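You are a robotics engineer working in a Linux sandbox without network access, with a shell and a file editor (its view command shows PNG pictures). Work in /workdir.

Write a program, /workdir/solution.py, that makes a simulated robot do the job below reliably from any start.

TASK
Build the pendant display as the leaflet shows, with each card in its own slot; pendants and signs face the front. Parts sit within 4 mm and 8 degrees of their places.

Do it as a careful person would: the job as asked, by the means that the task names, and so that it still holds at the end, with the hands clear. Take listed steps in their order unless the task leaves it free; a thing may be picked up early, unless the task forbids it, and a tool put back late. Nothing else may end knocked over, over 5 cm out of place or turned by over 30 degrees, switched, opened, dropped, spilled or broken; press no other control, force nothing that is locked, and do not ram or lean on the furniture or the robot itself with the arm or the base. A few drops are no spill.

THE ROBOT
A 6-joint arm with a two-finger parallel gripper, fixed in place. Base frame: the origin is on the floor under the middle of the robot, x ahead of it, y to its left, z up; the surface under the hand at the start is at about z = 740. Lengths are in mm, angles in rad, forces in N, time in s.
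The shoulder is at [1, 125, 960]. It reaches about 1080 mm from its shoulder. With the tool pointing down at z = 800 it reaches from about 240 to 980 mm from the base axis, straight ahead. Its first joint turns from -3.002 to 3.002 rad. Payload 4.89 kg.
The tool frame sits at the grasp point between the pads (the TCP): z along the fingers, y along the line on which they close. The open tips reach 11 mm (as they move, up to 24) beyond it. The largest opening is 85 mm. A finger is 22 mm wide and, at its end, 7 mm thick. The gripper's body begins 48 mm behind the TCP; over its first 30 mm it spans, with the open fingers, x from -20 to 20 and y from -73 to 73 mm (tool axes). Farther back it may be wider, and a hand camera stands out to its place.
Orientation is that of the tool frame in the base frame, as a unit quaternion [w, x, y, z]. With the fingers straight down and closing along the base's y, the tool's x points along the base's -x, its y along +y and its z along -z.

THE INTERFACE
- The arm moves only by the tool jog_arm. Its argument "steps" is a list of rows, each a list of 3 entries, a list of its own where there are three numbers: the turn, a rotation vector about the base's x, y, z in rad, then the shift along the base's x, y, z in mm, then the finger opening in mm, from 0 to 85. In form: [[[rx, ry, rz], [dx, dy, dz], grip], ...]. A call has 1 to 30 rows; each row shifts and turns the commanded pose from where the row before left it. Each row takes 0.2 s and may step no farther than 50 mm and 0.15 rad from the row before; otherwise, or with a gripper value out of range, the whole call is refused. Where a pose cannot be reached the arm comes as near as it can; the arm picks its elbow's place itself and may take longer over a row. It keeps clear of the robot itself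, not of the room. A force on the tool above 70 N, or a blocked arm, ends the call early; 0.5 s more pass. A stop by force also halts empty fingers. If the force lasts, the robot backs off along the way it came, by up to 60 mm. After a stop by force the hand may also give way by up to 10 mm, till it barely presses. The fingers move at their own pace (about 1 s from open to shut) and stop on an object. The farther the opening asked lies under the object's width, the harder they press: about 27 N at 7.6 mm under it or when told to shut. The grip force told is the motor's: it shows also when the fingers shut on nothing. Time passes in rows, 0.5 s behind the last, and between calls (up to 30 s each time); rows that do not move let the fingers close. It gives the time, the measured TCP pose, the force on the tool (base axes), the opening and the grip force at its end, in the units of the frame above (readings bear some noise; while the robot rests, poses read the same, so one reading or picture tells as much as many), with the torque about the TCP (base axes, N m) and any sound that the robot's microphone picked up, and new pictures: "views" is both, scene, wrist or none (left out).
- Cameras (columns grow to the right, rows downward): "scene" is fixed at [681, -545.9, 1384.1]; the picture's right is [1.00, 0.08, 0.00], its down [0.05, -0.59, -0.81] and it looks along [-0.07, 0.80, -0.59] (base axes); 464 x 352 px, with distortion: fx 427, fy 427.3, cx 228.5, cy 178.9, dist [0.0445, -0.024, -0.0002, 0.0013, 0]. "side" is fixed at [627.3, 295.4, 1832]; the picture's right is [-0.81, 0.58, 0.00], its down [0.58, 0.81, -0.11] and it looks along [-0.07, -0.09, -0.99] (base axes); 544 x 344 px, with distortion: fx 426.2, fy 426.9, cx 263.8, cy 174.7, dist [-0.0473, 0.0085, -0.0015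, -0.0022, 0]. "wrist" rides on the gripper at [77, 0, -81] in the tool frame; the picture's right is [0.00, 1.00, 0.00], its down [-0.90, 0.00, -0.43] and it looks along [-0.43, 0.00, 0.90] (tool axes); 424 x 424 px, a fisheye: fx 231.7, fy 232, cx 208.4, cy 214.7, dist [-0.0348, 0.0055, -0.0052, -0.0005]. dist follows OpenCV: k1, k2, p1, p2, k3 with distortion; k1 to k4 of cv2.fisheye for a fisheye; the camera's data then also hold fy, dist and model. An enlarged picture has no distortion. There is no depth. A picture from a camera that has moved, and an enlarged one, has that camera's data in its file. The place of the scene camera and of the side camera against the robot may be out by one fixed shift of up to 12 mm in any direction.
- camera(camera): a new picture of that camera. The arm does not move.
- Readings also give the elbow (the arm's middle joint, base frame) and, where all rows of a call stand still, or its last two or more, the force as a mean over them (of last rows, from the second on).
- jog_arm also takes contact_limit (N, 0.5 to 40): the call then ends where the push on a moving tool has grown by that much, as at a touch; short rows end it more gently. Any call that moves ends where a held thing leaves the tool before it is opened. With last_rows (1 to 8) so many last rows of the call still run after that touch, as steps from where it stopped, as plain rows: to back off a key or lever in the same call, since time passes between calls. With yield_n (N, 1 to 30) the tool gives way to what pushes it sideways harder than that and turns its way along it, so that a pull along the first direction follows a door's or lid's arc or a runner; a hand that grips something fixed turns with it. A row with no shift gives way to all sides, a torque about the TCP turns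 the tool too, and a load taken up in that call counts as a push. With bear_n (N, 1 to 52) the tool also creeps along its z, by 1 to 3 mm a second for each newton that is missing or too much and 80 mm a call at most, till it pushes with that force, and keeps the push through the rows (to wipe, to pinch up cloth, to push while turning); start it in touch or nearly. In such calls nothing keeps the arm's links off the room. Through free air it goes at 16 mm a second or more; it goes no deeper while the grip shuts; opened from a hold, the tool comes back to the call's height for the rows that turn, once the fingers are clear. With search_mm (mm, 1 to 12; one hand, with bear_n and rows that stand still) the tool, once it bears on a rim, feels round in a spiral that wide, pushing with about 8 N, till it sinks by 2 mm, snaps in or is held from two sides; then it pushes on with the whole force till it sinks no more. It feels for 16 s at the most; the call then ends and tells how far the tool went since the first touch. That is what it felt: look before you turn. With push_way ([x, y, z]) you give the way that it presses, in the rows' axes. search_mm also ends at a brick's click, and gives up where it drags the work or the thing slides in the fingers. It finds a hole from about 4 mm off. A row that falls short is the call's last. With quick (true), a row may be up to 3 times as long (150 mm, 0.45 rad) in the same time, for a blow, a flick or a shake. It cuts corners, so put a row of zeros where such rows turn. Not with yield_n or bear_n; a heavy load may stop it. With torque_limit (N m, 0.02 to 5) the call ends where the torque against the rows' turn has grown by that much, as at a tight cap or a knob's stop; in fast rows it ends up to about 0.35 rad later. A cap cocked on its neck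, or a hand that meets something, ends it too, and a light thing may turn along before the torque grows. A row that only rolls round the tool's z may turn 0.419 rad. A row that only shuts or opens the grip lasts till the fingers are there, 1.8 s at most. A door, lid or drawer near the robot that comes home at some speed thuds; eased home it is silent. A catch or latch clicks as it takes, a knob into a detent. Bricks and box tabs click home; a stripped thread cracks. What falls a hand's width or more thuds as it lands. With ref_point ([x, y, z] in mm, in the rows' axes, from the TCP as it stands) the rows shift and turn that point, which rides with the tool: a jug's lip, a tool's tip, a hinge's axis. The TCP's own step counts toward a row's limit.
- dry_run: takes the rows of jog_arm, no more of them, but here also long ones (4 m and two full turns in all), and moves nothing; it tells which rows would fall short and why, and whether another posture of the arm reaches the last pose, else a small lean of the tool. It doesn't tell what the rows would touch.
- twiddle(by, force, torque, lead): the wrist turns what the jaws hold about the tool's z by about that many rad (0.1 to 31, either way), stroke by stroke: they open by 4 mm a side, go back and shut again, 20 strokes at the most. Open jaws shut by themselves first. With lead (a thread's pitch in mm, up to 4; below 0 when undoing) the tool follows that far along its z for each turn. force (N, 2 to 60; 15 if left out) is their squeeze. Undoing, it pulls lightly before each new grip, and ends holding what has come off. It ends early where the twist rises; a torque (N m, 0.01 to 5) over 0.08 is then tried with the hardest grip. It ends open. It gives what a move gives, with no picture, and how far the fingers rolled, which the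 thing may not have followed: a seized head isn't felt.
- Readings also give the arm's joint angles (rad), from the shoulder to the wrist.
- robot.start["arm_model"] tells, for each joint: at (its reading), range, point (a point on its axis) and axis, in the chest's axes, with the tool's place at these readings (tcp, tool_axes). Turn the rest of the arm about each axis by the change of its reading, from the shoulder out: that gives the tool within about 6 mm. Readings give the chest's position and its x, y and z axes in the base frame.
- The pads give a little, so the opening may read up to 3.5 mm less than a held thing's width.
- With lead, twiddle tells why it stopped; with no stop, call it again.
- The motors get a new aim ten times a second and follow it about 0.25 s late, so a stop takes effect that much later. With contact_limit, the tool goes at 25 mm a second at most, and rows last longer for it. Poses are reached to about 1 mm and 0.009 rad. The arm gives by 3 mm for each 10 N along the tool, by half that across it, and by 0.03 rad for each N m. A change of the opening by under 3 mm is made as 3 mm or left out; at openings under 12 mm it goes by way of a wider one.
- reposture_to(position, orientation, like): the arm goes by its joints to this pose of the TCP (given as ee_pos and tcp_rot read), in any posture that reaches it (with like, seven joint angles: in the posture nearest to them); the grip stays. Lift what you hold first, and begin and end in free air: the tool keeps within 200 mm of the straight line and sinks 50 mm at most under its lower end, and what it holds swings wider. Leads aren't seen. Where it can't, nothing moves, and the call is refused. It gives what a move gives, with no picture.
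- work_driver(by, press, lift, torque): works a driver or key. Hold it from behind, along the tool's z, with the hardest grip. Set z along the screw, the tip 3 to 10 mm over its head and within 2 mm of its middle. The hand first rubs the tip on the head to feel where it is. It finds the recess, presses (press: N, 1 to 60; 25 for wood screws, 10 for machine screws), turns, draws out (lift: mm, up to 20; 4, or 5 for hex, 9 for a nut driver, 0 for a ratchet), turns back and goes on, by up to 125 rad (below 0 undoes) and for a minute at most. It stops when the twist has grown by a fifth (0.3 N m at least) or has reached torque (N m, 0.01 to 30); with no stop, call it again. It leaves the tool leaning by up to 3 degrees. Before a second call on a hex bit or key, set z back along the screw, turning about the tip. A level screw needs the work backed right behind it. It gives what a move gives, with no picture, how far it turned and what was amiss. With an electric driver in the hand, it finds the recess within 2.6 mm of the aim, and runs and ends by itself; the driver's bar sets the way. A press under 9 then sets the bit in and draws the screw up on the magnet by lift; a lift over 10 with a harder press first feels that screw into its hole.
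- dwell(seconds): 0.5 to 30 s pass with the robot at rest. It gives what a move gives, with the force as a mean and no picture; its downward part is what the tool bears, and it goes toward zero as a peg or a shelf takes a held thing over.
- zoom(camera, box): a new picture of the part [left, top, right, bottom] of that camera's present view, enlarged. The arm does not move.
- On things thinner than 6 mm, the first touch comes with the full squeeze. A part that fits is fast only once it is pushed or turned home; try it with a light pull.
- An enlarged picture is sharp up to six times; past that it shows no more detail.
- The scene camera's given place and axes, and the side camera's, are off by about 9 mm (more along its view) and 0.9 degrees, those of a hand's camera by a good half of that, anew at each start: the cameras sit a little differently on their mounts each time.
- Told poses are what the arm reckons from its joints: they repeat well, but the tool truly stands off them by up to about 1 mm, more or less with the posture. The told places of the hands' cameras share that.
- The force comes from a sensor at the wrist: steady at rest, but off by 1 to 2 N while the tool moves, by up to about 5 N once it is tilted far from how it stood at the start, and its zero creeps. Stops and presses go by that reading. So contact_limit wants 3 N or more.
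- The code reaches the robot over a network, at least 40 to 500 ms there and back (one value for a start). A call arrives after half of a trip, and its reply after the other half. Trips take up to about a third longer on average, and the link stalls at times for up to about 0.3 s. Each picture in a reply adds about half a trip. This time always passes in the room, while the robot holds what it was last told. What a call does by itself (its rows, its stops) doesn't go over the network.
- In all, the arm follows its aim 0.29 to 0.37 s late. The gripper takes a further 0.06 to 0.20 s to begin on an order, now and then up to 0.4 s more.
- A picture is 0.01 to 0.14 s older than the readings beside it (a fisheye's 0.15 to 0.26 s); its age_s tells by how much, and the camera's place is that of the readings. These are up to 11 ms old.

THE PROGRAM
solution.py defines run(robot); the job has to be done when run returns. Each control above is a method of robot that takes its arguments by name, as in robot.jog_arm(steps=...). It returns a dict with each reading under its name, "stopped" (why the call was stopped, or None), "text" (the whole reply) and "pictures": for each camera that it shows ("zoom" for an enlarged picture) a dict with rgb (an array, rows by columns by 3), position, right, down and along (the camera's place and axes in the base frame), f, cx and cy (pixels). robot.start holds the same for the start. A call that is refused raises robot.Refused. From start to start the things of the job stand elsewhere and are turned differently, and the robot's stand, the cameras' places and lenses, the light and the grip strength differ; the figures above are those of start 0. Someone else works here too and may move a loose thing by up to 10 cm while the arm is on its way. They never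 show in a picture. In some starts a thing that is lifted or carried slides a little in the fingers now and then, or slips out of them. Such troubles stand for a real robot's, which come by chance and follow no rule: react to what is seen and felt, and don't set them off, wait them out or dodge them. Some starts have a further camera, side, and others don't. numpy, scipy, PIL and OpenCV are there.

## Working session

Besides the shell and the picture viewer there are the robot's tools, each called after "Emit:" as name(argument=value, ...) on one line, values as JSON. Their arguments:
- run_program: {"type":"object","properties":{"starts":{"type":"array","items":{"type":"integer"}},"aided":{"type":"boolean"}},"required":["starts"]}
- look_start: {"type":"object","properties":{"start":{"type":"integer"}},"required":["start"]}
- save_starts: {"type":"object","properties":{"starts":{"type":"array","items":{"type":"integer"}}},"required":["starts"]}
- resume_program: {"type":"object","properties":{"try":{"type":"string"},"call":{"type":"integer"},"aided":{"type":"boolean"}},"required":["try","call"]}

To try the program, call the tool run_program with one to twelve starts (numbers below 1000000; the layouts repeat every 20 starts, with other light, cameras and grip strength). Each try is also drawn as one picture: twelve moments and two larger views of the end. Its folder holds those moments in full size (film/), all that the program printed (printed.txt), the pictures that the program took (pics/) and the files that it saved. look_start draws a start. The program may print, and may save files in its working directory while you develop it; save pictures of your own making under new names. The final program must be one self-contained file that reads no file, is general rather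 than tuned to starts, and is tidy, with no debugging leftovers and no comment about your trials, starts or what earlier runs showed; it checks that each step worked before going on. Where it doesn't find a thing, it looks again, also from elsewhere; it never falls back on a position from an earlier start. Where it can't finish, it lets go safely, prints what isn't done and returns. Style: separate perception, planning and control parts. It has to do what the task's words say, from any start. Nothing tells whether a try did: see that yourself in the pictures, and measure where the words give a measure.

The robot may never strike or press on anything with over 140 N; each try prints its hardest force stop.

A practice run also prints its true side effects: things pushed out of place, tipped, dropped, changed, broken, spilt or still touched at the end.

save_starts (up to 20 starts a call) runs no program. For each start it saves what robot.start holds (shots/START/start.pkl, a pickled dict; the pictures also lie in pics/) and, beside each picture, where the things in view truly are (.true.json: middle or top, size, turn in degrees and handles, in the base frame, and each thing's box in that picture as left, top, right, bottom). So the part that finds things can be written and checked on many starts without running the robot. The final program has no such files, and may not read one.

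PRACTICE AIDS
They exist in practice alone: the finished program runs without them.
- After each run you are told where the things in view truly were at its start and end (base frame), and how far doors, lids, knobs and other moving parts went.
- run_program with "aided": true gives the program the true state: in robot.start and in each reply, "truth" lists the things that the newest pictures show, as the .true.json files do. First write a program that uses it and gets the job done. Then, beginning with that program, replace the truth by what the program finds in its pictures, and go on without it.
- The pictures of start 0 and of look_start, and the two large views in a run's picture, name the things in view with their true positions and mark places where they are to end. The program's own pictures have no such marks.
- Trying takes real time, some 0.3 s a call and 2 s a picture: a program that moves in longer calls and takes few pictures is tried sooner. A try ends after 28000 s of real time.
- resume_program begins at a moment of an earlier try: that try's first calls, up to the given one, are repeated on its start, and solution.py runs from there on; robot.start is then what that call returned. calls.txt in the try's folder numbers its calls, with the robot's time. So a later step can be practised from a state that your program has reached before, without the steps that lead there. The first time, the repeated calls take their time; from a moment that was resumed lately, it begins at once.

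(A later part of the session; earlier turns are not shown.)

```bash
cd /workdir; cat src/37_hunting.py src/40_planning.py
```

```text
# ======================================================================
# Perception: finding a part that has fallen, whichever way it lies
# ======================================================================

PART_TINTS = {"side": [MATERIALS["dark"], (0.8, -1.6, -1.0)], "rail": [MATERIALS["cream"]],
              "header": [MATERIALS["red"], MATERIALS["paper"]],
              "nameplate": [BRASS, (0.5, -1.2, 0.6), (0.4, -0.3, -1.4)],
              "black": [(0.2, 0.2, -1.5)], "teal": [CARD_TINTS["teal"]], "white": [(0.35, -0.04, 0.6), (0.35, -0.1, -0.2)]}


def strange_clues(view, part, scene):
    """Per pixel, what the known things don't explain: the edges, and how much the colour is the part's."""
    def likeness(seen):
        misses = (seen[..., None, :] - np.array(PART_TINTS[part.name.split()[0]])) / (0.28, 0.6, 0.6)
        return np.exp(-0.5 * (misses ** 2).sum(-1)).max(-1)

    seen, labels = tints(view.smooth, view.table_colour), np.zeros(view.free.shape, np.uint8)
    scene = sorted(scene, key=lambda body: body.corners[:, 2].max() * (body.shape is not LEAFLET))
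    for number, body in enumerate(scene):
        view.paint(labels, inverse(view.camera) @ body.boxes, number + 1)
    expected = np.zeros((len(scene) + 1, 3))
    for number in np.unique(labels[view.free & (labels > 0)]):
        expected[number] = np.median(seen[view.free & (labels == number)], 0)
    change = seen - expected[labels]
    change[..., 2] *= np.where(change[..., 2] < 0, 0.4, 1.0)
    known = np.maximum(np.exp(-0.5 * ((change / (0.15, 0.3, 0.22)) ** 2).sum(-1)), likeness(expected)[labels])
    if part.shape is SIDE:
        known[np.array([False] + [body.shape in (BASE, SIDE) for body in scene])[labels]] = 1
    explained = cv2.morphologyEx(labels, cv2.MORPH_GRADIENT, np.ones((3, 3), np.uint8))
    for body in scene:
        radius = max(2, round(2.6 * view.focal[0] / np.linalg.norm(view.camera[:3, 3] - body.middle)))
        for pixel in view.project(apply(body.pose, Trace(view, body, scene).points)):
            cv2.circle(explained, np.rint(pixel).astype(int).tolist(), radius, 1, -1)
    own = likeness(seen)
    weight = np.array([1] + [0.3 if body.shape is LEAFLET else 1 for body in scene])[labels] * view.free * (explained == 0)
    edge_weight = weight * (0.3 + 0.7 * cv2.dilate(np.float32(own), np.ones((5, 5), np.uint8)))
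    colour = np.float32(own * (1 - known) * weight)
    colour = np.maximum(colour - cv2.GaussianBlur(colour, (0, 0), 30), 0) - 0.3 * (1 - own) * weight
    return np.float32(view.edges * edge_weight[..., None]), np.float32(colour)


def settle(views, part, scene):
    """Fits a part that may lie any way, and gives its support."""
    if part.shape.half[0] > 100:
        search(views, part, scene, np.array([26, 0, 0, 0, 0, 0]), 1.3)
    refine(views, {part: (2, 2, 2, 0.05, 0.05, 0.05)}, scene, blurs=(2.5, 1.5, 1.0, 0.7, 0.5, 0.35))
    return support(views, part, scene)


class Room:
    """How far each spot near a place is from the known things; inside them, that is below zero."""

    CELL = 4.0

    def __init__(self, bodies, place, reach, table):
        boxes = boxes_of(bodies)
        self.origin = np.array([place[0] - reach, place[1] - reach, table - 5 * self.CELL])
        self.size = np.ceil(np.array([2 * reach, 2 * reach, 240]) / self.CELL).astype(int)
        grid = np.float32(np.moveaxis(np.indices(self.size), 0, -1) * self.CELL + self.origin)
        self.gaps = np.minimum(grid[..., 2] - table, 20)
        for solid, corners in zip(boxes, corners_of(boxes)):
            near = tuple(map(slice, self.cells(corners.min(0) - 20), self.cells(corners.max(0) + 20) + 1))
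            half = np.linalg.norm(solid[:3, :3], axis=0)
            gaps = ((np.abs(apply(inverse(solid), grid[near])) - 1) * half).max(-1)
            self.gaps[near] = np.minimum(self.gaps[near], gaps)
        for body, depth in itertools.product(bodies, np.arange(0, SOCKET, 3)):
            slots = apply(body.pose, body.shape.points[body.shape.depths > 0] - depth * UP)
            self.gaps[tuple(self.cells(slots).T)] = 0

    def cells(self, points):
        return np.clip(np.rint((points - self.origin) / self.CELL), 0, self.size - 1).astype(int)

    def gaps_at(self, points):
        return self.gaps[tuple(np.moveaxis(self.cells(points), -1, 0))]

    def oddness(self, points):
        """How far each set of points is from resting on something: sunk into it, or afloat."""
        gaps = self.gaps_at(points)
        return 0.3 * np.maximum(-gaps - 2, 0).mean(1) + 0.02 * np.maximum(gaps.min(1) - 6, 0)


class Hunt:
    """A search by many guesses, each of which climbs towards what the pictures show."""

    def __init__(self, views, part, scene, table, spread):
        self.views, self.part, self.scene, self.table, self.spread = views, part, scene, table, spread
        shape = part.shape
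        self.clues = [strange_clues(view, part, scene) for view in views]
        self.room = Room(scene, part.middle, 2.5 * spread + 150, table)
        self.random = np.random.default_rng(len(views))
        self.half = shape.half
        inner = self.random.uniform(np.maximum(shape.low, -120), np.minimum(shape.high, 120), (400, 3))
        inside = np.any([(np.abs(apply(inverse(b), inner)) < 1).all(1) for b in shape.boxes], 0)
        order = self.random.permutation(np.flatnonzero((shape.depths == 0) & (shape.radii == 0)))
        self.inner, self.rims = inner[inside] - shape.middle, shape.points[order] - shape.middle
        self.tangents = shape.tangents[order]

    def rate(self, turns, middles, count, cell):
        """How well each guess fits, going by that many points on its edges and in its body."""
        points = np.r_[self.inner[:count], self.rims[:count], self.rims[:count] + self.tangents[:count]]
        faces = self.half.prod() / self.half
        clues = []
        for view, images in zip(self.views, self.clues):
            scale = view.focal[0] / np.linalg.norm(view.camera[:3, 3] - middles.mean(0))
            clues.append([cv2.GaussianBlur(image, (0, 0), max(0.5 * cell * scale, 0.5)) for image in images])
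        scores = []
        for first in range(0, len(turns), 10000):
            axes, places = turns[first:first + 10000], middles[first:first + 10000]
            placed, score = points @ axes.transpose(0, 2, 1) + places[:, None], 0
            for view, (edges, colour) in zip(self.views, clues):
                inner, rims, ahead = np.split(view.lens(np.float32(apply(inverse(view.camera), placed))), 3, 1)
                area = np.abs(np.einsum("ni,nij->nj", unit(places - view.camera[:3, 3]), axes)) @ faces / faces.max()
                score += view.sample(inner, colour).mean(1) * np.sqrt(area)
                score -= (view.sample(rims, edges) * doubled(unit(ahead - rims))).sum(2).mean(1) * (1.5 + cell / 3)
            astray = ((places - self.part.middle)[:, :2] ** 2).sum(1) / self.spread ** 2
            scores.append(score / len(self.views) - self.room.oddness(placed[:, :2 * count]) - 0.05 * astray)
        return np.concatenate(scores)

    def likely_spots(self, count):
        """Spots near where the part was last, mostly those that show its colour from all sides."""
        places = self.random.normal(self.part.middle, 1.6 * self.spread, (600, 500, 3))
        places[..., 2] = self.table + self.random.exponential(50, places.shape[:2])
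        colour = np.mean([view.sample(view.project(places), clue[1]) for view, clue in zip(self.views, self.clues)], 0)
        weights = ((np.maximum(colour, 0) + 0.03) ** 3 * (self.room.gaps_at(places) > -3)).ravel().astype(float)
        return self.random.choice(places.reshape(-1, 3), count, p=weights / weights.sum())

    def guesses(self, count):
        """Poses in which the part may have come to rest."""
        def mostly(usual, chance, other):
            return np.where(self.random.random(count) < chance, usual, other)

        anyhow = self.random.uniform(-np.pi, np.pi, (3, count))
        quarters = self.random.integers(4, size=(2, count)) * np.pi / 2
        tumbled = mostly(quarters[0] * (self.part.shape in (SIDE, CARD)), 0.6, anyhow[1] / 2)
        angles = [mostly(self.random.normal(heading(self.part.pose), 0.4, count), 0.5, anyhow[0]),
                  mostly(mostly(0, 0.5, self.random.normal(0, 0.2, count)), 0.75, tumbled),
                  mostly(quarters[1], 0.65, anyhow[2])]
        turns = Rotation.from_euler("ZYX", np.transpose(angles)).as_matrix()
        middles = self.likely_spots(count) - np.einsum("nij,nj->ni", turns, self.random.choice(self.inner, count))
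        middles[::3] = self.random.normal(self.part.middle, self.spread, middles[::3].shape)
        lowest = (turns[:, 2] @ (self.part.shape.corners - self.part.shape.middle).T).min(1)
        middles[:, 2] = self.table - lowest + mostly(mostly(0, 0.5, BOARD), 0.75, self.random.uniform(0, 110, count))
        return turns, middles

    def climb(self, turns, middles, cell, tries=30):
        """Replaces each guess by the best of some near it. Gives the new guesses and their scores."""
        levers = np.hypot(np.roll(self.half, 1), np.roll(self.half, 2))
        moves = self.random.normal(0, cell, (len(turns), tries, 6)) / np.r_[0.7, 0.7, 0.7, 0.7 * levers]
        moves *= self.random.random(moves.shape) < 0.4
        moves[:, 0] = 0
        places = (middles[:, None] + moves[..., :3] @ turns.transpose(0, 2, 1)).reshape(-1, 3)
        axes = np.repeat(turns, tries, 0) @ Rotation.from_rotvec(moves[..., 3:].reshape(-1, 3)).as_matrix()
        scores = self.rate(axes, places, 48, cell).reshape(-1, tries)
        best = scores.argmax(1) + np.arange(len(turns)) * tries
        return axes[best], places[best], scores.max(1)

    def varied(self, turns, middles, scores, count):
        """The best guesses, of which no two lie in nearly the same place."""
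        order = np.argsort(-scores)
        cells = np.c_[np.floor(middles / 20), np.rint(1.5 * turns).reshape(-1, 9)]
        firsts = np.unique(cells[order], axis=0, return_index=True)[1]
        best = order[np.sort(firsts)[:count]]
        return turns[best], middles[best], scores[best]

    def run(self, hints=()):
        """The likeliest poses of the part, the best first; hints are poses that are weighed as well."""
        turns, middles = self.guesses(300000)
        for count, keep in ((8, 25000), (40, 400)):
            turns, middles, scores = self.varied(turns, middles, self.rate(turns, middles, count, 8), keep)
        for cell, keep in ((8, 300), (6, 200), (5, 150), (4, 100), (3, 80), (2, 60), (1.5, 40), (1, 24)):
            for _ in range(3):
                turns, middles, scores = self.climb(turns, middles, cell)
            turns, middles, scores = self.varied(turns, middles, scores, keep)
        frames = [pose(middle, turn_of(turn)) @ shift(*-self.part.shape.middle) for turn, middle in zip(turns, middles)]
        fits = []
        for score, frame in zip(list(scores) + [scores[0]] * len(hints), frames + list(hints)):
            guess = self.part.at(frame)
            fits.append((score + 1.5 * settle(self.views, guess, self.scene), guess))
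        note("hunt", [(round(s, 2), g.middle.round().tolist()) for s, g in sorted(fits, key=lambda fit: -fit[0])[:3]])  # dev
        return [guess for _, guess in sorted(fits, key=lambda fit: -fit[0])]

# ======================================================================
# Planning: what the arm can reach, and how it gets there untouched
# ======================================================================

class Chain:
    """The arm's kinematics, from the model that the robot gives of itself."""

    def __init__(self, start):
        model = start["arm_model"]
        chest = pose(start["chest position"], turn_of(np.array(start["chest axes"]).T))
        self.live = [i for i, axis in enumerate(model["axis"]) if np.any(axis)]
        self.zero, self.range = np.array(model["at"])[self.live], np.array(model["range"])[self.live]
        self.points = apply(chest, np.array(model["point"])[self.live])
        self.axes = unit(np.array(model["axis"])[self.live] @ chest[:3, :3].T)
        self.tool = chest @ pose(model["tcp"], turn_of(np.array(model["tool_axes"]).T))

    def forward(self, joints):
        """The tool's pose, and each joint's point and axis."""
        frame, points, axes = np.eye(4), [], []
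        for point, axis, angle in zip(self.points, self.axes, joints - self.zero):
            points.append(apply(frame, point))
            axes.append(frame[:3, :3] @ axis)
            link = pose(turn=axis * angle)
            link[:3, 3] = point - link[:3, :3] @ point
            frame = frame @ link
        return frame @ self.tool, np.array(points), np.array(axes)

    def solve(self, target, joints):
        """The joint angles for a pose that lie next to the given ones, limits aside; None if there are none."""
        for _ in range(30):
            tool, points, axes = self.forward(joints)
            error = step_between(tool, target) * [1, 1, 1, 300, 300, 300]
            if np.abs(error).max() < 1:
                return joints
            slopes = np.hstack([np.cross(axes, tool[:3, 3] - points), axes * 300]).T
            change = np.linalg.solve(slopes.T @ slopes + 25 * np.eye(len(joints)), slopes.T @ error)
            joints = joints + change / max(1, np.abs(change).max() / 0.4)
        return None

    def allows(self, joints, spare):
        """Whether these angles keep off the joints' ends, a stretched elbow and a flat wrist."""
        return (joints is not None and (joints > self.range[:, 0] + spare).all()
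                and (joints < self.range[:, 1] - spare).all() and joints[2] > 0.3 and np.sin(joints[4]) > 0.3)

    def posture(self, target, spare=0.1):
        """The angles with which the arm reaches a pose in its usual posture, or None."""
        seed = self.zero.copy()
        seed[0] += wrap(np.arctan2(target[1, 3], target[0, 3]) - np.arctan2(self.tool[1, 3], self.tool[0, 3]))
        seed[-1] += turn_of(inverse(self.forward(seed)[0]) @ target)[2]
        joints = self.solve(target, seed)
        if joints is not None:
            joints[-1] = wrap(joints[-1])
        return joints if self.allows(joints, spare) else None

    def wrist_boxes(self, joints):
        return np.array([shift(*point) @ box(58, 58, 62) for point in self.forward(joints)[1][3:5]])


def tool_pose(position, direction, pitch=0.0):
    """The tool pointing down with its camera looking that way; pitch raises the camera's gaze."""
    return level(position, direction) @ spin(y=-pitch) @ POINTING_DOWN


def gaze(target, direction, slant, distance, low=0.0):
    """The tool's pose from which the camera sees a point, slanted from the vertical and low in its picture."""
    tool = tool_pose((0, 0, 0), direction, slant + low - 25.4 * DEG)
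    sight = (level((0, 0, 0), direction) @ spin(y=-slant))[:3, 2]
    return shift(*(target + sight * distance - (tool @ CAMERA_IN_TOOL)[:3, 3])) @ tool


def facing(tool):
    """The direction that the camera looks in, seen from above."""
    return np.arctan2(-tool[0, 1], tool[1, 1])


def line(start, end, stride=40.0):
    """Evenly spaced poses on the straight way between two poses, without the first."""
    step = step_between(start, end)
    count = int(np.ceil(max(np.linalg.norm(step[:3]) / stride, np.linalg.norm(step[3:]) / 0.12, 0.1)))
    return [stepped(start, step * (i + 1) / count) for i in range(count)]


def swing(start, end, turn):
    """Poses from start to end on which the tool turns about the vertical by turn; it starts and ends slowly."""
    rest = step_between(spin(z=turn) @ start, end)[3:]
    way = end[:3, 3] - start[:3, 3]
    count = int(np.ceil(1.5 * max(np.linalg.norm(way) / 45, (abs(turn) + np.linalg.norm(rest)) / 0.14, 0.1)))
    poses = []
    for part in (np.arange(count) + 1) / count:
        part = part * part * (3 - 2 * part)
        frame = spin(z=turn * (part - 1)) @ spin(*rest * part) @ spin(z=turn) @ start
        frame[:3, 3] = start[:3, 3] + way * part
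        poses.append(frame)
    return poses


def sweep_clearance(poses, moving, obstacles):
    """The least gap between boxes that ride with the tool through these poses and the obstacles."""
    return clearance((np.array(poses)[:, None] @ moving).reshape(-1, 4, 4), obstacles)


def ascent(chain, joints, frame, moving, obstacles):
    """Poses that lead up from this one. Near the end of the arm's reach, they lead towards the shoulder as well."""
    poses, inward = [frame], unit((chain.points[0] - frame[:3, 3]) * (1, 1, 0))
    while len(poses) < 60 and poses[-1][2, 3] < TABLE_HEIGHT + 520:
        raised, drawn = shift(z=15) @ poses[-1], shift(*15 * inward) @ poses[-1]
        angles = chain.solve(raised, joints)
        bend = 0 if angles is None else angles[2]
        if bend < 0.5 + 0.02 * len(poses) and clearance(drawn @ moving, obstacles) > 18:
            poses.append(drawn)
        elif bend > 0.3:
            poses.append(raised)
            joints = angles
        else:
            break
    return poses


def first_fault(chain, joints, poses, obstacles):
    """What keeps the arm from going through these poses: its "reach", a "joint", an "obstacle", or None."""
    for frame in poses:
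        joints = chain.solve(frame, joints)
        if not chain.allows(joints, 0.02):
            return "reach" if joints is None or joints[2] <= 0.3 else "joint"
        if clearance(chain.wrist_boxes(joints), obstacles) < 5:
            return "obstacle"
    return None


def plan_route(chain, joints, start, end, moving, obstacles, floor):
    """Up and across, as low as leaves room above the obstacles and the floor, to a pose over the end; or None."""
    there = chain.posture(end, 0.02)
    if there is None:
        return None
    ascents = ascent(chain, joints, start, moving, obstacles), ascent(chain, there, end, moving, obstacles)
    levels = [[frame[2, 3] for frame in poses] for poses in ascents]
    obstacles = np.concatenate([obstacles, [box(3000, 3000, (0, floor))]])
    near, wanted = wrap(facing(end) - facing(start)), 18
    if np.linalg.norm(step_between(start, end) * [1, 1, 0, 150, 150, 150]) < 25:
        wanted = np.clip(sweep_clearance([start, end], moving, obstacles) - 3, 2, 18)
    for turn in (near, near - np.copysign(2 * np.pi, near)):
        for height in np.arange(min(start[2, 3], end[2, 3]), min(map(max, levels)) + 1, 15):
            up, down = (poses[:np.searchsorted(z, height - 1) + 1] for poses, z in zip(ascents, levels))
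            across = swing(up[-1], down[-1], turn)
            dense = [frame for a, b in zip(up[-1:] + across, across) for frame in line(a, b, 15)]
            if sweep_clearance(dense, moving, obstacles) < wanted:
                continue
            over = sum(np.allclose(frame[:2, 3], end[:2, 3]) for frame in down) - 1
            route = up[:0:-2][::-1] + across + down[over:-1:2][::-1]
            fault = first_fault(chain, joints, route + line(route[-1], end), obstacles[:-1])
            if not fault:
                return route
            if fault == "joint":
                break
    return None
```

```bash
cd /workdir; cat src/45_grasps.py src/50_control.py
```

```text
# ======================================================================
# Planning: how to grip a part, and by which moves it gets to its seat
# ======================================================================

SPARE = 12.0        # how much wider than a part the fingers open
HOVER = 45.0        # how far from a part the fingertips stop for a look

Move = collections.namedtuple("Move", "cost part start grip place")
Drag = collections.namedtuple("Drag", "cost part tool way")


class Grip:
    """One way to hold a part, as the tool's pose in the part's frame.

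    The fingers come through the origin of face, along its z, close along its y and reach bite deep.
    """

    def __init__(self, shape, cost, face, width, bite, way, pitch):
        depth = bite - 11 * abs(np.sin(pitch))
        self.tool = face @ tool_pose((0, 0, -depth), way, pitch) @ shift(z=-fingertip(width))
        self.width, self.cost, self.standoff = width, cost, bite + HOVER
        self.by_edges = bite < 4
        self.regular = face[2, 2] > 0.9 and abs(pitch) < 25 * DEG
        self.gap = clearance(self.tool @ hand_boxes(width + SPARE), shape.boxes)


def holds_of(shape):
    """Where the fingers can close on a part: cost, face, width and bite."""
    def face(quarter, x):
        frame = shift(*shape.middle) @ spin(x=quarter * np.pi / 2) @ shift(x, 0, shape.half[2 - quarter % 2])
        return frame, 2 * shape.half[1 + quarter % 2]

    def upright_strip(x, z, width):
        return [(shift(x, 0, z) @ spin(z=turn) @ spin(y=np.pi / 2) @ shift(z=shape.half[1]), width)
                for turn in (np.pi / 2, -np.pi / 2)]

    if shape is SIDE:
        return ([(0, *face(0, 20), 86), (4, *face(0, 54), 40), (4, *face(2, 20), 25)]
                + [(0, *strip, 11) for place in ((54, 105, 16), (54, 90, 16), (36, 62, 52)) for strip in upright_strip(*place)])
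    if shape is RAIL:
        return [(abs(x) / 40 + (13 - bite) / 2, *face(quarter, x), bite) for quarter in range(4)
                for x in (0, -30, 30, -60, 60, -90, 90, -122, 122) for bite in (13, 9, 5)]
    edge = 2 * shape.half[1] - 0.8
    if shape is CARD:
        flanks = [(2 + (z < 50), shift(22 * x, 0, z) @ spin(y=x * np.pi / 2), 2, 12) for x in (-1, 1) for z in (51, 11)]
        return ([(0, *face(0, 0), 12), (3, *face(2, 0), 12)] + flanks
                + [(abs(z - 34) / 20, *strip, edge) for z in (48, 34, 14) for strip in upright_strip(0, z, 44)]
                + [(2, frame @ spin(z=np.pi / 2), 62, edge) for frame, _ in upright_strip(0, 31, 44)])
    places, bites = ((0, -25, 25, -60, 60, -100, 100), (16,)) if shape is HEADER else ((0, -15, 15, -30, 30), (12, 8))
    return [(abs(x) / 20 + (quarter % 2 == 0) * (bites[0] - bite) / 4, *face(quarter, x), bite)
            for quarter in range(4) for x in places for bite in ((edge,) if quarter % 2 else bites)]


@functools.cache
def grips_of(shape):
    pitches = (0, 10, 20, 30) if shape is RAIL else (0, 10, 20, 30, 45, 60)
    grips = [Grip(shape, cost + (2 if shape is SIDE and way else 0), face, width, bite, way, pitch * DEG)
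             for cost, face, width, bite in holds_of(shape) for way in (0, np.pi)
             for pitch in sorted({sign * pitch for pitch in pitches for sign in (1, -1)})]
    return [grip for grip in grips if grip.gap > 0.5]


def plumb(part):
    """The pose that a part takes when the fingers close on it: a plate that leans in a slot is set straight."""
    if part.shape not in PLATES or part.pose[2, 2] < np.cos(10 * DEG) or abs(part.pose[2, 0]) > 0.02:
        return part.pose
    return level(apply(part.pose, (0, 0, SOCKET / 2)), heading(part.pose)) @ shift(z=-SOCKET / 2)


def tipped(places, shape, axis, angle, cost=0.0):
    """The ways to let a part go on one of its edges along that axis, raised by angle, so that it tips into a place."""
    ways = []
    for place, side in itertools.product(places, (-1, 1)):
        along, corners = side * place.frame[:3, axis], apply(place.frame, shape.corners)
        hinge = shift(*corners[np.argmax(corners @ (np.cross(UP, along) - UP))])
        short = inverse(place.frame) @ hinge @ spin(*-angle * along) @ inverse(hinge) @ place.frame
        ways.append(Place(place.board, place.frame, short=short, cost=place.cost + cost))
    return ways


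def staging_places(world, part, shunned):
    """Where, off the shunned boxes, a part can be set down on its way to its seat: from upright to lying flat."""
    shape, tray = part.shape, world.tray
    others = np.array([*boxes_of(world.bodies([part, *world.boards])), *shunned])
    sideways = 50 if shape is RAIL else 80
    lanes = [(tray, x, y) for x in (0, -sideways, sideways) for y in (-80, -25, 0, 26, 52, 78, 104)]
    lanes += [(world.base, x, 0) for x in (0, -50, 50) if shape is SIDE]
    long_slot = [(tray, x, LONG_SLOT_Y) for x in (0, -50, 50, -100, 100)]

    def places(sites, turns, depth=0.0):
        found = []
        for (board, x, y), turn, eighth in itertools.product(sites, turns, range(0, 8, 4 if depth else 1)):
            frame = level((x, y, BOARD - depth), eighth * np.pi / 4) @ stood(shape, turn)
            gap = clearance(board.pose @ frame @ shape.boxes, others)
            beyond = np.abs(apply(frame, shape.corners)[:, :2]).max(0) - board.shape.half[:2] + 4
            if gap > 6 and beyond[1] < 0 and beyond[0] < 45 * (shape is RAIL):
                inset = (board.shape.half[:2] - np.abs((x, y))).min()
                cost = 60 / gap + 2 * (beyond[0] > 0) + (0 if depth else (70 / inset) ** 2)
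                found.append(Place(board, frame, depth, cost=cost))
        return found

    upright, on_faces = [np.eye(4)], [spin(x=np.pi / 2), spin(x=-np.pi / 2)]
    lying = places(lanes, on_faces)
    if shape is SIDE:
        return [places(lanes, upright), lying]
    if shape is RAIL:
        standing = places(lanes, upright)
        return [standing + tipped(standing, shape, 0, 38 * DEG), lying + tipped(lying, shape, 0, 26 * DEG),
                places(lanes, [spin(x=np.pi)])]
    lying += [way for axis in (0, 2)[:1 + (shape is CARD)] for way in tipped(lying, shape, axis, 50 * DEG, 10)]
    if shape is CARD:
        return [places([(world.rack, *slot) for slot in RACK_SLOTS], upright, SOCKET), lying]
    on_ends = [spin(y=np.pi / 2), spin(y=-np.pi / 2)]
    return [places(long_slot, upright, SOCKET), places(long_slot, on_ends, SOCKET), lying]


class MovePlanner:
    """Plans the moves of one part. Its layers of places begin with the seat; each next one is a move farther off.

    Without a seat, any place will do. grudges holds extra costs for grips and places that have failed.
    """

    def __init__(self, chain, world, part, seat, grudges, shunned):
        self.chain, self.world, self.part, self.seat = chain, world, part, seat
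        self.grudges, self.shunned = grudges, shunned
        self.grips, self.obstacles = grips_of(part.shape), world.obstacles([part])
        self.ceiling = world.ceiling([part]) + 20
        self.rooms, self.onward = {}, {}

    def staging(self):
        return staging_places(self.world, self.part, self.shunned)

    def layer(self, number):
        if number == 0:
            return [self.seat] if self.seat else []
        return self.staging[number - 1] if number <= len(self.staging) else []

    def room(self, frame, grip):
        """The hand's least gap while it comes and goes at a part in that pose; below zero if it can't."""
        key = frame.tobytes(), grip
        if key not in self.rooms:
            tool = frame @ grip.tool
            back = tool @ shift(z=-grip.standoff)
            rise = max(self.ceiling - self.part.at(frame).corners[:, 2].min(), HOVER)
            opened, shut = hand_boxes(grip.width + SPARE), hand_boxes(grip.width)
            gap = min(sweep_clearance([tool] + line(tool, back, 15) + line(back, shift(z=rise) @ back, 25), opened,
                                      self.obstacles),
                      sweep_clearance([tool] + line(tool, shift(z=rise) @ tool, 12), shut, self.obstacles))
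            for reach in (tool, tool @ shift(z=-HOVER), shift(z=min(rise, 100)) @ tool):
                joints = self.chain.posture(reach) if gap > 0 else None
                gap = -1 if joints is None else min(gap, clearance(self.chain.wrist_boxes(joints), self.obstacles))
            self.rooms[key] = gap
        return self.rooms[key]

    def strains(self, frame, steepest):
        """For each grip, the cost of how far the tool leans at a part in that pose."""
        leans = np.arccos(np.clip(-np.array([grip.tool[:3, 2] for grip in self.grips]) @ frame[2, :3], -1, 1))
        return np.where(leans < steepest, leans / (12 * DEG) + (leans / (20 * DEG)) ** 2, np.inf)

    def leads_on(self, place, number):
        if place not in self.onward:
            self.onward[place] = (number == 0 or not self.seat
                                  or any(self.move(place.pose, nearer, hasty=True) for nearer in range(number)))
        return self.onward[place]

    def move(self, start, number, hasty=False):
        """The cheapest move, or if hasty any, from a pose to a place of that layer from which the way goes on."""
        places = self.layer(number)
        if not places:
            return None
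        goals = [place.handover for place in places]
        costs = np.array([self.strains(goal, place.steepest) + place.cost + self.grudges[place.frame.tobytes()]
                          + 0.1 * np.linalg.norm(step_between(start, goal)[3:]) for place, goal in zip(places, goals)])
        costs += self.strains(start, Place.steepest) + [grip.cost + self.grudges[grip] for grip in self.grips]
        best = None
        for row, column in zip(*np.unravel_index(np.argsort(costs, None, kind="stable"), costs.shape)):
            cost, place, grip = costs[row, column], places[row], self.grips[column]
            if cost >= (best.cost if best else np.inf) or best and hasty:
                break
            gap = min(grip.gap + 2, self.room(start, grip) + 2 * grip.by_edges)
            if gap >= 0.5 + 2 * grip.by_edges and self.onward.get(place, True):
                gap = min(gap, self.room(goals[row], grip) + 2 * grip.by_edges)
                cost += 2 * max(3 - gap, 0)
                if gap >= 0.5 + 2 * grip.by_edges and (not best or cost < best.cost) and self.leads_on(place, number):
                    best = Move(cost, self.part, start, grip, place)
        return best


def plan_move(chain, world, parts, seat, grudges, shunned=()):
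    """The first move on the shortest way by which one of these parts gets to a seat, or None."""
    starts = []
    for part in parts:
        planner = MovePlanner(chain, world, part, seat, grudges, shunned)
        starts.append((planner, plumb(part)))
        if part.shape is RAIL:
            starts.append((planner, part.turned(spin(z=np.pi))))
    for number in range(4):
        moves = [move for move in (planner.move(start, number) for planner, start in starts) if move]
        if moves:
            return min(moves, key=lambda move: move.cost)
    return None


def plan_clearing(chain, world, part, grudges):
    """A move that takes away the nearest of the things that keep the hand from a part; or None."""
    carrying = [carrier.part for seat in world.seats if seat.part for carrier in seat.carriers]
    shaft = np.concatenate([shift(z=height) @ part.boxes for height in (0, 30, 60, 90)])
    gaps = {other: clearance(other.boxes, shaft) for other in world.bodies([part, *carrying]) if other in world.parts}
    moves = (plan_move(chain, world, [other], None, grudges, [shift(*part.middle) @ box(70, 70, 70)])
             for other in sorted(gaps, key=gaps.get) if gaps[other] < 40)
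    return next(filter(None, moves), None)


def plan_drag(chain, world, part, grudges):
    """How shut fingertips, pressed on a part that can't be gripped, best draw it into the open; or None."""
    obstacles, hand, half = world.obstacles([part]), hand_boxes(0), part.shape.half
    top = np.abs(part.pose[2, :3]).argmax()
    normal = part.pose[:3, top] * np.sign(part.pose[2, top])
    along = max({0, 1, 2} - {top}, key=lambda axis: half[axis])
    points = [part.middle + normal * half[top] + part.pose[:3, along] * half[along] * share for share in (0, -0.4, 0.4, -0.8, 0.8)]
    points = [point for point in points if rays_hit(point, point - 2 * normal[None], part.boxes)[0]]
    snug = min(clearance(shift(z=3) @ part.boxes, obstacles), 0) - 1
    drags = []
    for eighth, length in itertools.product(range(8), (30, 55, 80)):
        way = spin(z=bearing(part.pose[:3, along]) + eighth * np.pi / 4)[:3, 0] * length
        if sweep_clearance([shift(*way * share + 3 * UP) for share in (0.25, 0.5, 0.75, 1)], part.boxes, obstacles) < snug:
            continue
        space = sweep_clearance([shift(*way + height * UP) for height in (25, 50, 75)], part.boxes, obstacles[1:])
        for (rank, point), quarter, pitch in itertools.product(enumerate(points), range(4), np.arange(-30, 31, 15) * DEG):
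            tips = point + 11 * abs(np.sin(pitch)) * UP
            tool = tool_pose(tips, bearing(way) + quarter * np.pi / 2, pitch) @ shift(z=-fingertip(0))
            cost = length / 20 - space / 2 + rank + abs(pitch) / (10 * DEG) + grudges["drag", eighth]
            drags.append((Drag(cost, part, tool, way), eighth))
    for drag, eighth in sorted(drags, key=lambda pair: pair[0].cost):
        end = shift(*drag.way) @ drag.tool
        poses = line(shift(z=150) @ drag.tool, drag.tool, 15) + line(drag.tool, end, 10) + line(end, shift(z=150) @ end, 15)
        if sweep_clearance(poses, hand, obstacles) > 0.5 and all(chain.posture(p) is not None for p in (poses[0], end)):
            grudges.update({("drag", eighth): 5, "drags": 1})
            return drag
    return None


# ======================================================================
# Control: the robot's calls, in terms of poses
# ======================================================================

PLAY = np.array([0.8, 0.8, 0.8, 0.006, 0.006, 0.006])   # how far the arm may rest from its aim


class Trouble(Exception):
    """A step did not go as planned."""


class Slip(Trouble):
    """The held part has left the fingers."""


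class Arm:
    """Moves the tool through poses and takes pictures with the hand's camera."""

    def __init__(self, robot):
        self.robot, self.reading = robot, robot.start
        self.chain = Chain(robot.start)
        self.grip = min(robot.start["opening"], 85.0)
        self.mount, self.bias = np.eye(4), np.zeros(6)
        self.held_width = 0.0
        self.wide = self.view(robot.start["pictures"]["wrist"])
        self.aim = self.tool

    @property
    def read_tool(self):
        w, x, y, z = self.reading["tcp_rot"]
        return pose(self.reading["ee_pos"], Rotation.from_quat([x, y, z, w]).as_rotvec())

    @property
    def tool(self):
        """The tool's pose, in keeping with the camera places that the pictures tell."""
        return stepped(self.read_tool, self.bias)

    @property
    def joints(self):
        return np.array(self.reading["joint angles"])[self.chain.live]

    @property
    def opening(self):
        return float(np.clip(max(self.reading["opening"], self.held_width), 0, 85))

    @property
    def force(self):
        return np.array(self.reading["force"])

    def follow(self, poses, rest=1, **options):
        """Goes through the poses; gives the reason if the robot stopped on the way."""
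        rows, last = [], self.aim
        for frame in list(poses) + [poses[-1]] * rest:
            step = step_between(last, frame)
            rows.append([step[3:].tolist(), step[:3].tolist(), float(self.grip)])
            last = frame
        for first in range(0, len(rows), 30):
            self.reading = self.robot.jog_arm(steps=rows[first:first + 30], **options)
            stop = self.reading["stopped"]
            if stop:
                note("STOP", stop[:58], self.force)  # dev
                break
        error = step_between(last, self.tool) * (np.linalg.norm(self.force) < 3)
        self.aim = self.stopped_aim(self.aim, last) if stop else stepped(last, error - np.clip(error, -PLAY, PLAY))
        if self.held_width and ("left the tool" in (stop or "") or not self.holds(self.held_width)):
            raise Slip("the part slipped out of the fingers")
        return stop

    def holds(self, width):
        """Whether the shut fingers have something that wide between them."""
        return max(width - 5, 0.4 * width) < self.reading["opening"] < width + 3

    def stopped_aim(self, start, end):
        """After a touch the robot's aim stays on the line it was following; after other stops it is the tool."""
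        if "on the row's line" not in self.reading["stopped"]:
            return self.tool
        way = step_between(start, end)
        return stepped(start, way * (step_between(start, self.tool)[:3] @ way[:3]) / (way[:3] @ way[:3] + 1e-9))

    def feel_to(self, goal, stride, limit):
        """Goes straight to a pose, and stops where the tool is pushed back."""
        return self.follow(line(self.aim, goal, stride), contact_limit=limit)

        self.grip = opening
        return self.follow([self.aim], rest=2)

    def view(self, picture):
        view = View(picture, self.mount, self.opening)
        self.bias = step_between(self.read_tool, view.tool)
        return view

    def photo(self):
        """The hand camera's whole picture."""
        return self.view(self.robot.camera(camera="wrist")["pictures"]["wrist"])

    def close_up(self, points):
        """An enlarged picture of the part of the view that holds these points."""
        pixels = self.wide.lens(apply(inverse(self.tool @ CAMERA_IN_TOOL @ self.mount), points))
        pixels = np.clip(pixels, 0, self.wide.size)
        low, high = pixels.min(0), pixels.max(0)
        half = np.clip((high - low).max() / 2 + 8, 36, 125)
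        middle = np.clip((low + high) / 2, half, self.wide.size - half)
        frame = [float(v) for v in np.r_[middle - half, middle + half]]
        return self.view(self.robot.zoom(camera="wrist", box=frame)["pictures"]["zoom"])

    def look(self, points):
        """Pictures of these points from where the hand is."""
        view = self.close_up(points)
        pixels = view.project(points)
        return [view] + ([self.photo()] if ((pixels < -20) | (pixels > view.size + 20)).any() else [])


class Pilot(Arm):
    """Takes the hand, and what it holds, through the room as it is known. A floor is a least height to keep."""

    def __init__(self, robot, world):
        super().__init__(robot)
        self.world = world
        self.held = self.grasp = None

    def moving_boxes(self):
        hand = hand_boxes(max(self.grip, self.opening))
        return np.concatenate([hand, inverse(self.grasp) @ self.held.shape.boxes]) if self.held else hand

    def route_to(self, goal, floor):
        obstacles, floor = self.world.obstacles([self.held], 25), self.world.table + floor
        return plan_route(self.chain, self.joints, self.aim, goal, self.moving_boxes(), obstacles, floor)

    def fly(self, route):
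        stop = self.follow(route)
        if stop:
            raise Trouble(f"the arm was stopped on its way ({stop})")

    def travel_over(self, goal):
        """Goes to a pose above the goal. What it holds is carried low; the empty hand stays over everything."""
        high = [] if self.held else [self.world.ceiling() - self.world.table]
        route = next(filter(None, (self.route_to(goal, floor) for floor in high + [25.0])), None)
        if not route:
            raise Trouble("there is no free way for the arm")
        self.fly(route)

    def visit(self, goals, floor):
        """Goes to the first of these poses that is free and within reach. Tells whether there was one."""
        obstacles = self.world.obstacles([self.held], min(floor, 150))
        for goal in goals:
            route = clearance(goal @ self.moving_boxes(), obstacles) > 10 and self.route_to(goal, floor)
            if route:
                self.fly(route + line(route[-1], goal))
                return True
        return False

    def look_at(self, target, direction, slant, distance, floor=60.0, low=0):
        """Turns the camera on a point, from about that direction. Tells whether it could."""
        return self.visit([gaze(target, direction + turn, (slant + more) * DEG, distance + back, low * DEG)
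                           for back in (0, 70) for turn in (0, -0.4, 0.4, -0.8, 0.8) for more in (0, 12, -12)], floor)
```

```bash
cd /workdir; cat src/55_survey.py
```

```text
# ======================================================================
# Perception: where to look, at the start and whenever something is amiss
# ======================================================================

class Surveyor:
    """Keeps the world up to date, moving the camera as needed."""

    def __init__(self, pilot, world, scene_picture):
        self.pilot, self.world = pilot, world
        origin, sight = np.array(scene_picture["position"]), np.array(scene_picture["along"])
        self.centre = origin + sight * (TABLE_HEIGHT - origin[2]) / sight[2]

    def pictures(self, target, looks, floor, points=None, low=0):
        """One picture, enlarged if points are given, for each (direction, slant, distance) within reach."""
        return [self.pilot.photo() if points is None else self.pilot.close_up(points)
                for look in looks if self.pilot.look_at(target, *look, floor, low)]

    # ---- finding everything

    def survey(self):
        """Finds all things. Where one is missing, it looks again from other places."""
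        for turn in (0.0, 0.45, -0.45):
            self.world.forget()
            try:
                return self.survey_from(turn)
            except Trouble as trouble:
                print(f"Looking again: {trouble}.")
        raise Trouble("not all parts could be found")

    def survey_from(self, turn):
        pilot, world = self.pilot, self.world
        outward = bearing(self.centre)
        sideways = np.array([-np.sin(outward), np.cos(outward), 0])
        wide = [view for offset in (300, 0, -300)
                for view in self.pictures(self.centre + offset * sideways, [(outward + turn, 25, 470)], 280)]
        if not wide:
            raise Trouble("the table is out of reach")
        self.find_boards(wide, world.boards)
        base = world.base
        looks = [(bearing(base.middle) + turn + side * DEG, slant, 370) for side, slant in ((-95, 12), (95, 20), (0, 42))]
        close = self.pictures(base.middle, looks, 190, base.corners)
        wide.append(pilot.photo())
        if len(close) < 2:
            raise Trouble("the base is out of reach")
        pilot.mount = calibrate(close, base)
        note("mount", twist(pilot.mount), [round(support([v], base, ()), 2) for v in close])  # dev
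        if support(close, base, ()) < 0.5:
            raise Trouble("the base is not to be seen")
        world.table = base.pose[2, 3]
        for view in wide:
            view.mount = pilot.mount
        top = self.find_boards(wide, [world.tray, world.rack])
        world.leaflet.pose = top.find(LEAFLET_CLUES, world.table, FULL_TURN)[0][1] @ LEAFLET_LEAN
        wide += self.pictures(world.tray.middle, [(bearing(world.tray.middle) + turn, 10, 360)], 190)
        self.read_tray(wide)
        rails = find_rails(wide + close, TopView(wide, self.centre, 600), world.bodies(), world.table, 3)
        if len(rails) < 3:
            raise Trouble("a rail is missing")
        world.parts += rails
        self.read_rack(wide)
        self.calibrate_closely(close)
        for rail in rails:
            note("rail pattern", pattern(wide, rail, world.bodies()))  # dev
            if (rail.pose[2, 2] < 0.99 or pattern(wide, rail, world.bodies()) < 0.05) and not self.examine(rail):
                raise Trouble("a rail is missing")

    def find_boards(self, views, boards):
        top = TopView(views, self.centre, 600)
        for board in boards:
            board.pose = top.find(BOARD_CLUES[board.name], self.world.table, HALF_TURN)[0][1]
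        return top

    def read_board(self, views, board, contents, reach, play):
        """Finds which way round a board stands, by the parts (name, shape, pose on it) that it should hold.

        The board may be off by reach, and each part on it by play.
        """
        def parts_at(frame):
            return [Body(name, shape, frame @ place) for name, shape, place in contents]

        scene, fits = self.world.bodies([board]), []
        for frame in (board.pose, board.pose @ spin(z=np.pi)):
            group = joined([board.at(frame)] + parts_at(frame), frame)
            search(views, group, scene, resting(group, reach, 0, 0, 0.06), 3.5)
            guess = board.at(group.pose)
            locate(views, guess, scene + parts_at(guess.pose), 5)
            parts = parts_at(guess.pose)
            fits.append((np.mean([locate(views, part, [guess] + parts, play) for part in parts]), guess.pose, parts))
        fit, board.pose, parts = max(fits, key=lambda fit: fit[0])
        note(board.name, [round(fit[0], 2) for fit in fits])  # dev
        if fit < 0.45:
            raise Trouble(f"the {board.name} does not hold its parts")
        self.world.parts += parts
        return parts

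    def read_tray(self, views):
        sides = [("side", SIDE, shift(*slot, BOARD - SOCKET)) for slot in TRAY_SLOTS]
        header = "header", HEADER, level((0, LONG_SLOT_Y, BOARD - SOCKET), np.pi)
        self.read_board(views, self.world.tray, sides + [header], 30, 4)

    def read_rack(self, views):
        rack = self.world.rack
        contents = [("card", CARD, shift(*slot, BOARD - SOCKET)) for slot in RACK_SLOTS]
        contents.append(("nameplate", NAMEPLATE, shift(0, -110.5, 17)))
        *cards, _ = parts = self.read_board(views, rack, contents, 7, 0)
        fronts = []
        for side in (0, 0.25, -0.25):
            fronts += self.pictures(apply(rack.pose, (0, 16, 35)), [(heading(rack.pose) + np.pi / 2 + side, 38, 330)],
                                    60, apply(rack.pose, spots((-105, 105), (-120, 110), 50)))
            for part in parts:
                locate(fronts + views, part, self.world.bodies())
            if fronts and name_cards(fronts, cards, views[1].table_colour) == 0:
                return
        if not fronts:
            raise Trouble("the cards can't be seen from their front")

    def calibrate_closely(self, views):
        """Looks at one spot of the base from as near as the work is done, from all sides."""
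        pilot, world, base = self.pilot, self.world, self.world.base
        others = boxes_of(world.bodies([base]))
        x = max((-1, 1), key=lambda x: clearance(base.pose @ box((60 * x, 145 * x), 85, (20, 150))[None], others, 200))
        spot = apply(base.pose, (95 * x, -45, BOARD))
        for turn in np.arange(4) * np.pi / 2:
            if pilot.visit([tool_pose(spot + z * UP, heading(base.pose) + turn) for z in (75, 100, 130)], 25):
                views.append(pilot.close_up(spot + CORNERS * (60, 60, 0)))
        pilot.mount = adjust_mount(views, pilot.mount, base, world.bodies())
        note("mount", twist(pilot.mount), [round(support([v], base, world.bodies()), 2) for v in views])  # dev
        for body in world.bodies([base]):
            body.pose = shift(z=base.pose[2, 3] - world.table) @ body.pose
        world.table = base.pose[2, 3]

    # ---- measuring from where the hand is

    def fit_board(self, views, board, reach, least=0.5):
        """Fits a board within reach of its place and takes what is on it along. Gives its support, if over least."""
        world = self.world
        riders = world.riders(board, [self.pilot.held])
        members = [board] + [part for part in riders if reach > 20 or part in world.built and part.shape not in PLATES]
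        group, scene = joined(members, board.pose), world.bodies(members + riders * (reach > 20))
        for spread, turn, cell in ((reach, 0.6, 5.0),) * (reach > 20) + ((min(reach, 6), 0.04, 1.0),) * (reach > 0):
            search(views, group, scene, resting(group, spread, 0, 0, turn), cell)
        refine(views, {group: resting(group, 2.0, 0.4, 1e-5, 0.02)}, scene)
        fit, move = support(views, group, scene), group.pose @ inverse(board.pose)
        note(board.name, round(fit, 2), twist(inverse(board.pose) @ group.pose))  # dev
        if fit <= least:
            return 0.0
        for body in [board] + riders:
            body.pose = move @ body.pose
        return fit

    def fit_loose(self, part, reach):
        """Fits a part that is about to be gripped; a card in the rack is found by its slot. Tells whether it is there."""
        world, slot = self.world, self.world.slot_of(part)
        if slot is None:
            return locate(self.pilot.look(part.corners), part, world.bodies(), reach * (part.shape is not CARD)) > 0.45
        found = self.fit_board(self.pilot.look(part.middle + CORNERS * (45, 45, 30)), world.rack, reach)
        part.pose = world.rack.pose @ slot
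        return found

    def fit_held(self, views, grasp, regular):
        """Finds how the held part sits in the fingers, which took it by that grasp."""
        pilot, part = self.pilot, self.pilot.held
        part.pose = pilot.tool @ inverse(grasp)
        pads = pilot.tool @ shift(z=fingertip(pilot.opening) - 4)
        group, scene = joined([part], pads), self.world.bodies([part])
        if not regular:
            search(views, group, scene, np.array([3, 0, 3, 0, 0.2, 0]), 1.5)
        elif part.shape is RAIL:
            search(views, group, scene, np.array([4, 0, 7, 0, 0.05, 0]), 1.0)
        refine(views, {group: SLACK[part.shape] if regular else (1.5, 0.5, 1.5, 0.02, 0.04, 0.02)}, scene)
        note("held", round(support(views, group, scene), 2), twist(inverse(pads) @ group.pose))  # dev
        part.pose = group.pose @ inverse(pads) @ part.pose
        pilot.grasp = inverse(part.pose) @ pilot.tool

    # ---- checking, and looking again

    def inspect(self, seats):
        """Looks at filled seats from the display's front, and empties those whose part is not right."""
        world = self.world
        points = np.concatenate([seat.part.at(seat.pose).corners for seat in seats])
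        middle = (points.min(0) + points.max(0)) / 2
        aside = -0.8 * np.sign(seats[0].frame[0, 3]) if seats[0].kind == "side" else 0.3
        look = heading(world.base.pose) + np.pi / 2 + aside, 42, 200 + 0.4 * np.linalg.norm(np.ptp(points, axis=0))
        views = self.pictures(middle, [look], 60, np.r_[points, middle + CORNERS * (55, 55, 10)], low=14)
        self.fit_board(views, world.base, 3)
        for seat, part in [(seat, seat.part) for seat in seats]:
            part.pose = part.likely = seat.pose
            fit = fit_seated(views, part, world.bodies())
            note("SEATED", seat.name, round(fit, 2), twist(inverse(seat.pose) @ part.pose))  # dev
            if fit < 0.45 or not seat.takes(part):
                seat.part, part.pose = None, seat.pose
                self.seek(part, [seat.pose])

    def seek(self, part, hints=()):
        """Makes sure of where a part is: where it is thought to be, or else wherever it can be found."""
        if not self.examine(part):
            self.find_again(part, hints)

    def examine(self, part):
        """Looks closely at a part from both sides and finds which way round it is. Tells whether it is there."""
        across = part.pose[:3, 1 if abs(part.pose[2, 1]) < 0.7 else 2]
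        looks = [(bearing(across) + turn + 0.35, 38, 230 + 0.5 * part.shape.half.max()) for turn in (0, np.pi)]
        views = self.pictures(part.middle, looks, 100, np.r_[part.corners, part.middle + CORNERS * 45], low=14)
        if len(views) < 2:
            views += self.pictures(part.middle, [(bearing(part.middle), 10, 300)], 100, part.corners, low=14)
        scene, fits = self.world.bodies([part]), []
        for quarter in range(2 if part.shape is RAIL else 1):
            guess = part.at(part.turned(spin(x=quarter * np.pi / 2)))
            search(views, guess, scene, np.array([4, 4, 4, 0.13 * (part.shape is CARD), 0, 0]), 2.0)
            fits.append((settle(views, guess, scene), guess))
        fit, guess = max(fits, key=lambda fit: fit[0])
        note("examine", part.name, [round(f[0], 2) for f in fits], twist(inverse(part.pose) @ guess.pose))  # dev
        if fit > 0.55:
            orient(views, guess, scene, part.likely)
            self.world.put(part, guess.pose)
        return fit > 0.55

    def refit(self, views):
        """Brings the boards and the loose rails up to date, in case they have been moved."""
        world = self.world
        for board in world.boards:
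            if sum(view.shows(view.project(board.middle)) for view in views) > 1:
                fit = self.fit_board(views, board, 6)
                if fit < 0.65:
                    self.fit_board(views, board, 110, max(fit, 0.5))
        for rail in world.loose:
            if rail.shape is RAIL and rail is not self.pilot.held:
                guess = rail.at(rail.pose)
                if locate(views, guess, world.bodies([rail]), 14) > max(0.6, support(views, rail, world.bodies()) + 0.1):
                    rail.pose = guess.pose

    def look_round(self, target, turns, span=0.0):
        """Whole pictures of a place from several sides, and, if a span is given, enlarged ones of that much round it."""
        target, whole, enlarged = np.r_[target[:2], self.world.table + 15], [], []
        for turn, slant in turns:
            if self.pilot.look_at(target, bearing(target) + turn * DEG, slant, 330, 190, 14):
                whole.append(self.pilot.photo())
                if span:
                    enlarged.append(self.pilot.close_up(target + 20 * UP + CORNERS * (span, span, 20)))
                    enlarged[-1].borrow_table_colour(whole[-1])
        self.refit(whole)
        return whole, enlarged

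    def find_again(self, part, hints=()):
        """Finds a part that is not where it should be, looking from ever more sides. hints are likely poses."""
        last, views, wrong = part.at(part.likely if part.pose is None else part.pose), [], []
        for spread, turns in ((60, ((-100, 30), (0, 0), (0, 35), (100, 30))), (90, ((-50, 40), (50, 40), (180, 20))),
                              (140, ((-140, 35), (140, 35), (20, 10)))):
            part.pose = None
            whole, enlarged = self.look_round(last.middle, turns, 1.3 * spread * (part.shape.half.max() < 100))
            views = views[-2:] + whole
            for pictures, reach in ((enlarged, 0.7 * spread), (views, spread), (views, 0)):
                if len(pictures) < 2:
                    continue
                part.pose = None
                if reach:
                    guesses = Hunt(pictures, last, self.world.bodies(), self.world.table, reach).run(hints)
                guess = next((g for g in guesses if all(g.distance_to(frame) > 10 for frame in wrong)), guesses[0])
                part.pose, part.likely = guess.pose, last.pose
                if self.examine(part):
                    return
                wrong += map(guess.turned, FLIPS)
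        part.pose = None
```

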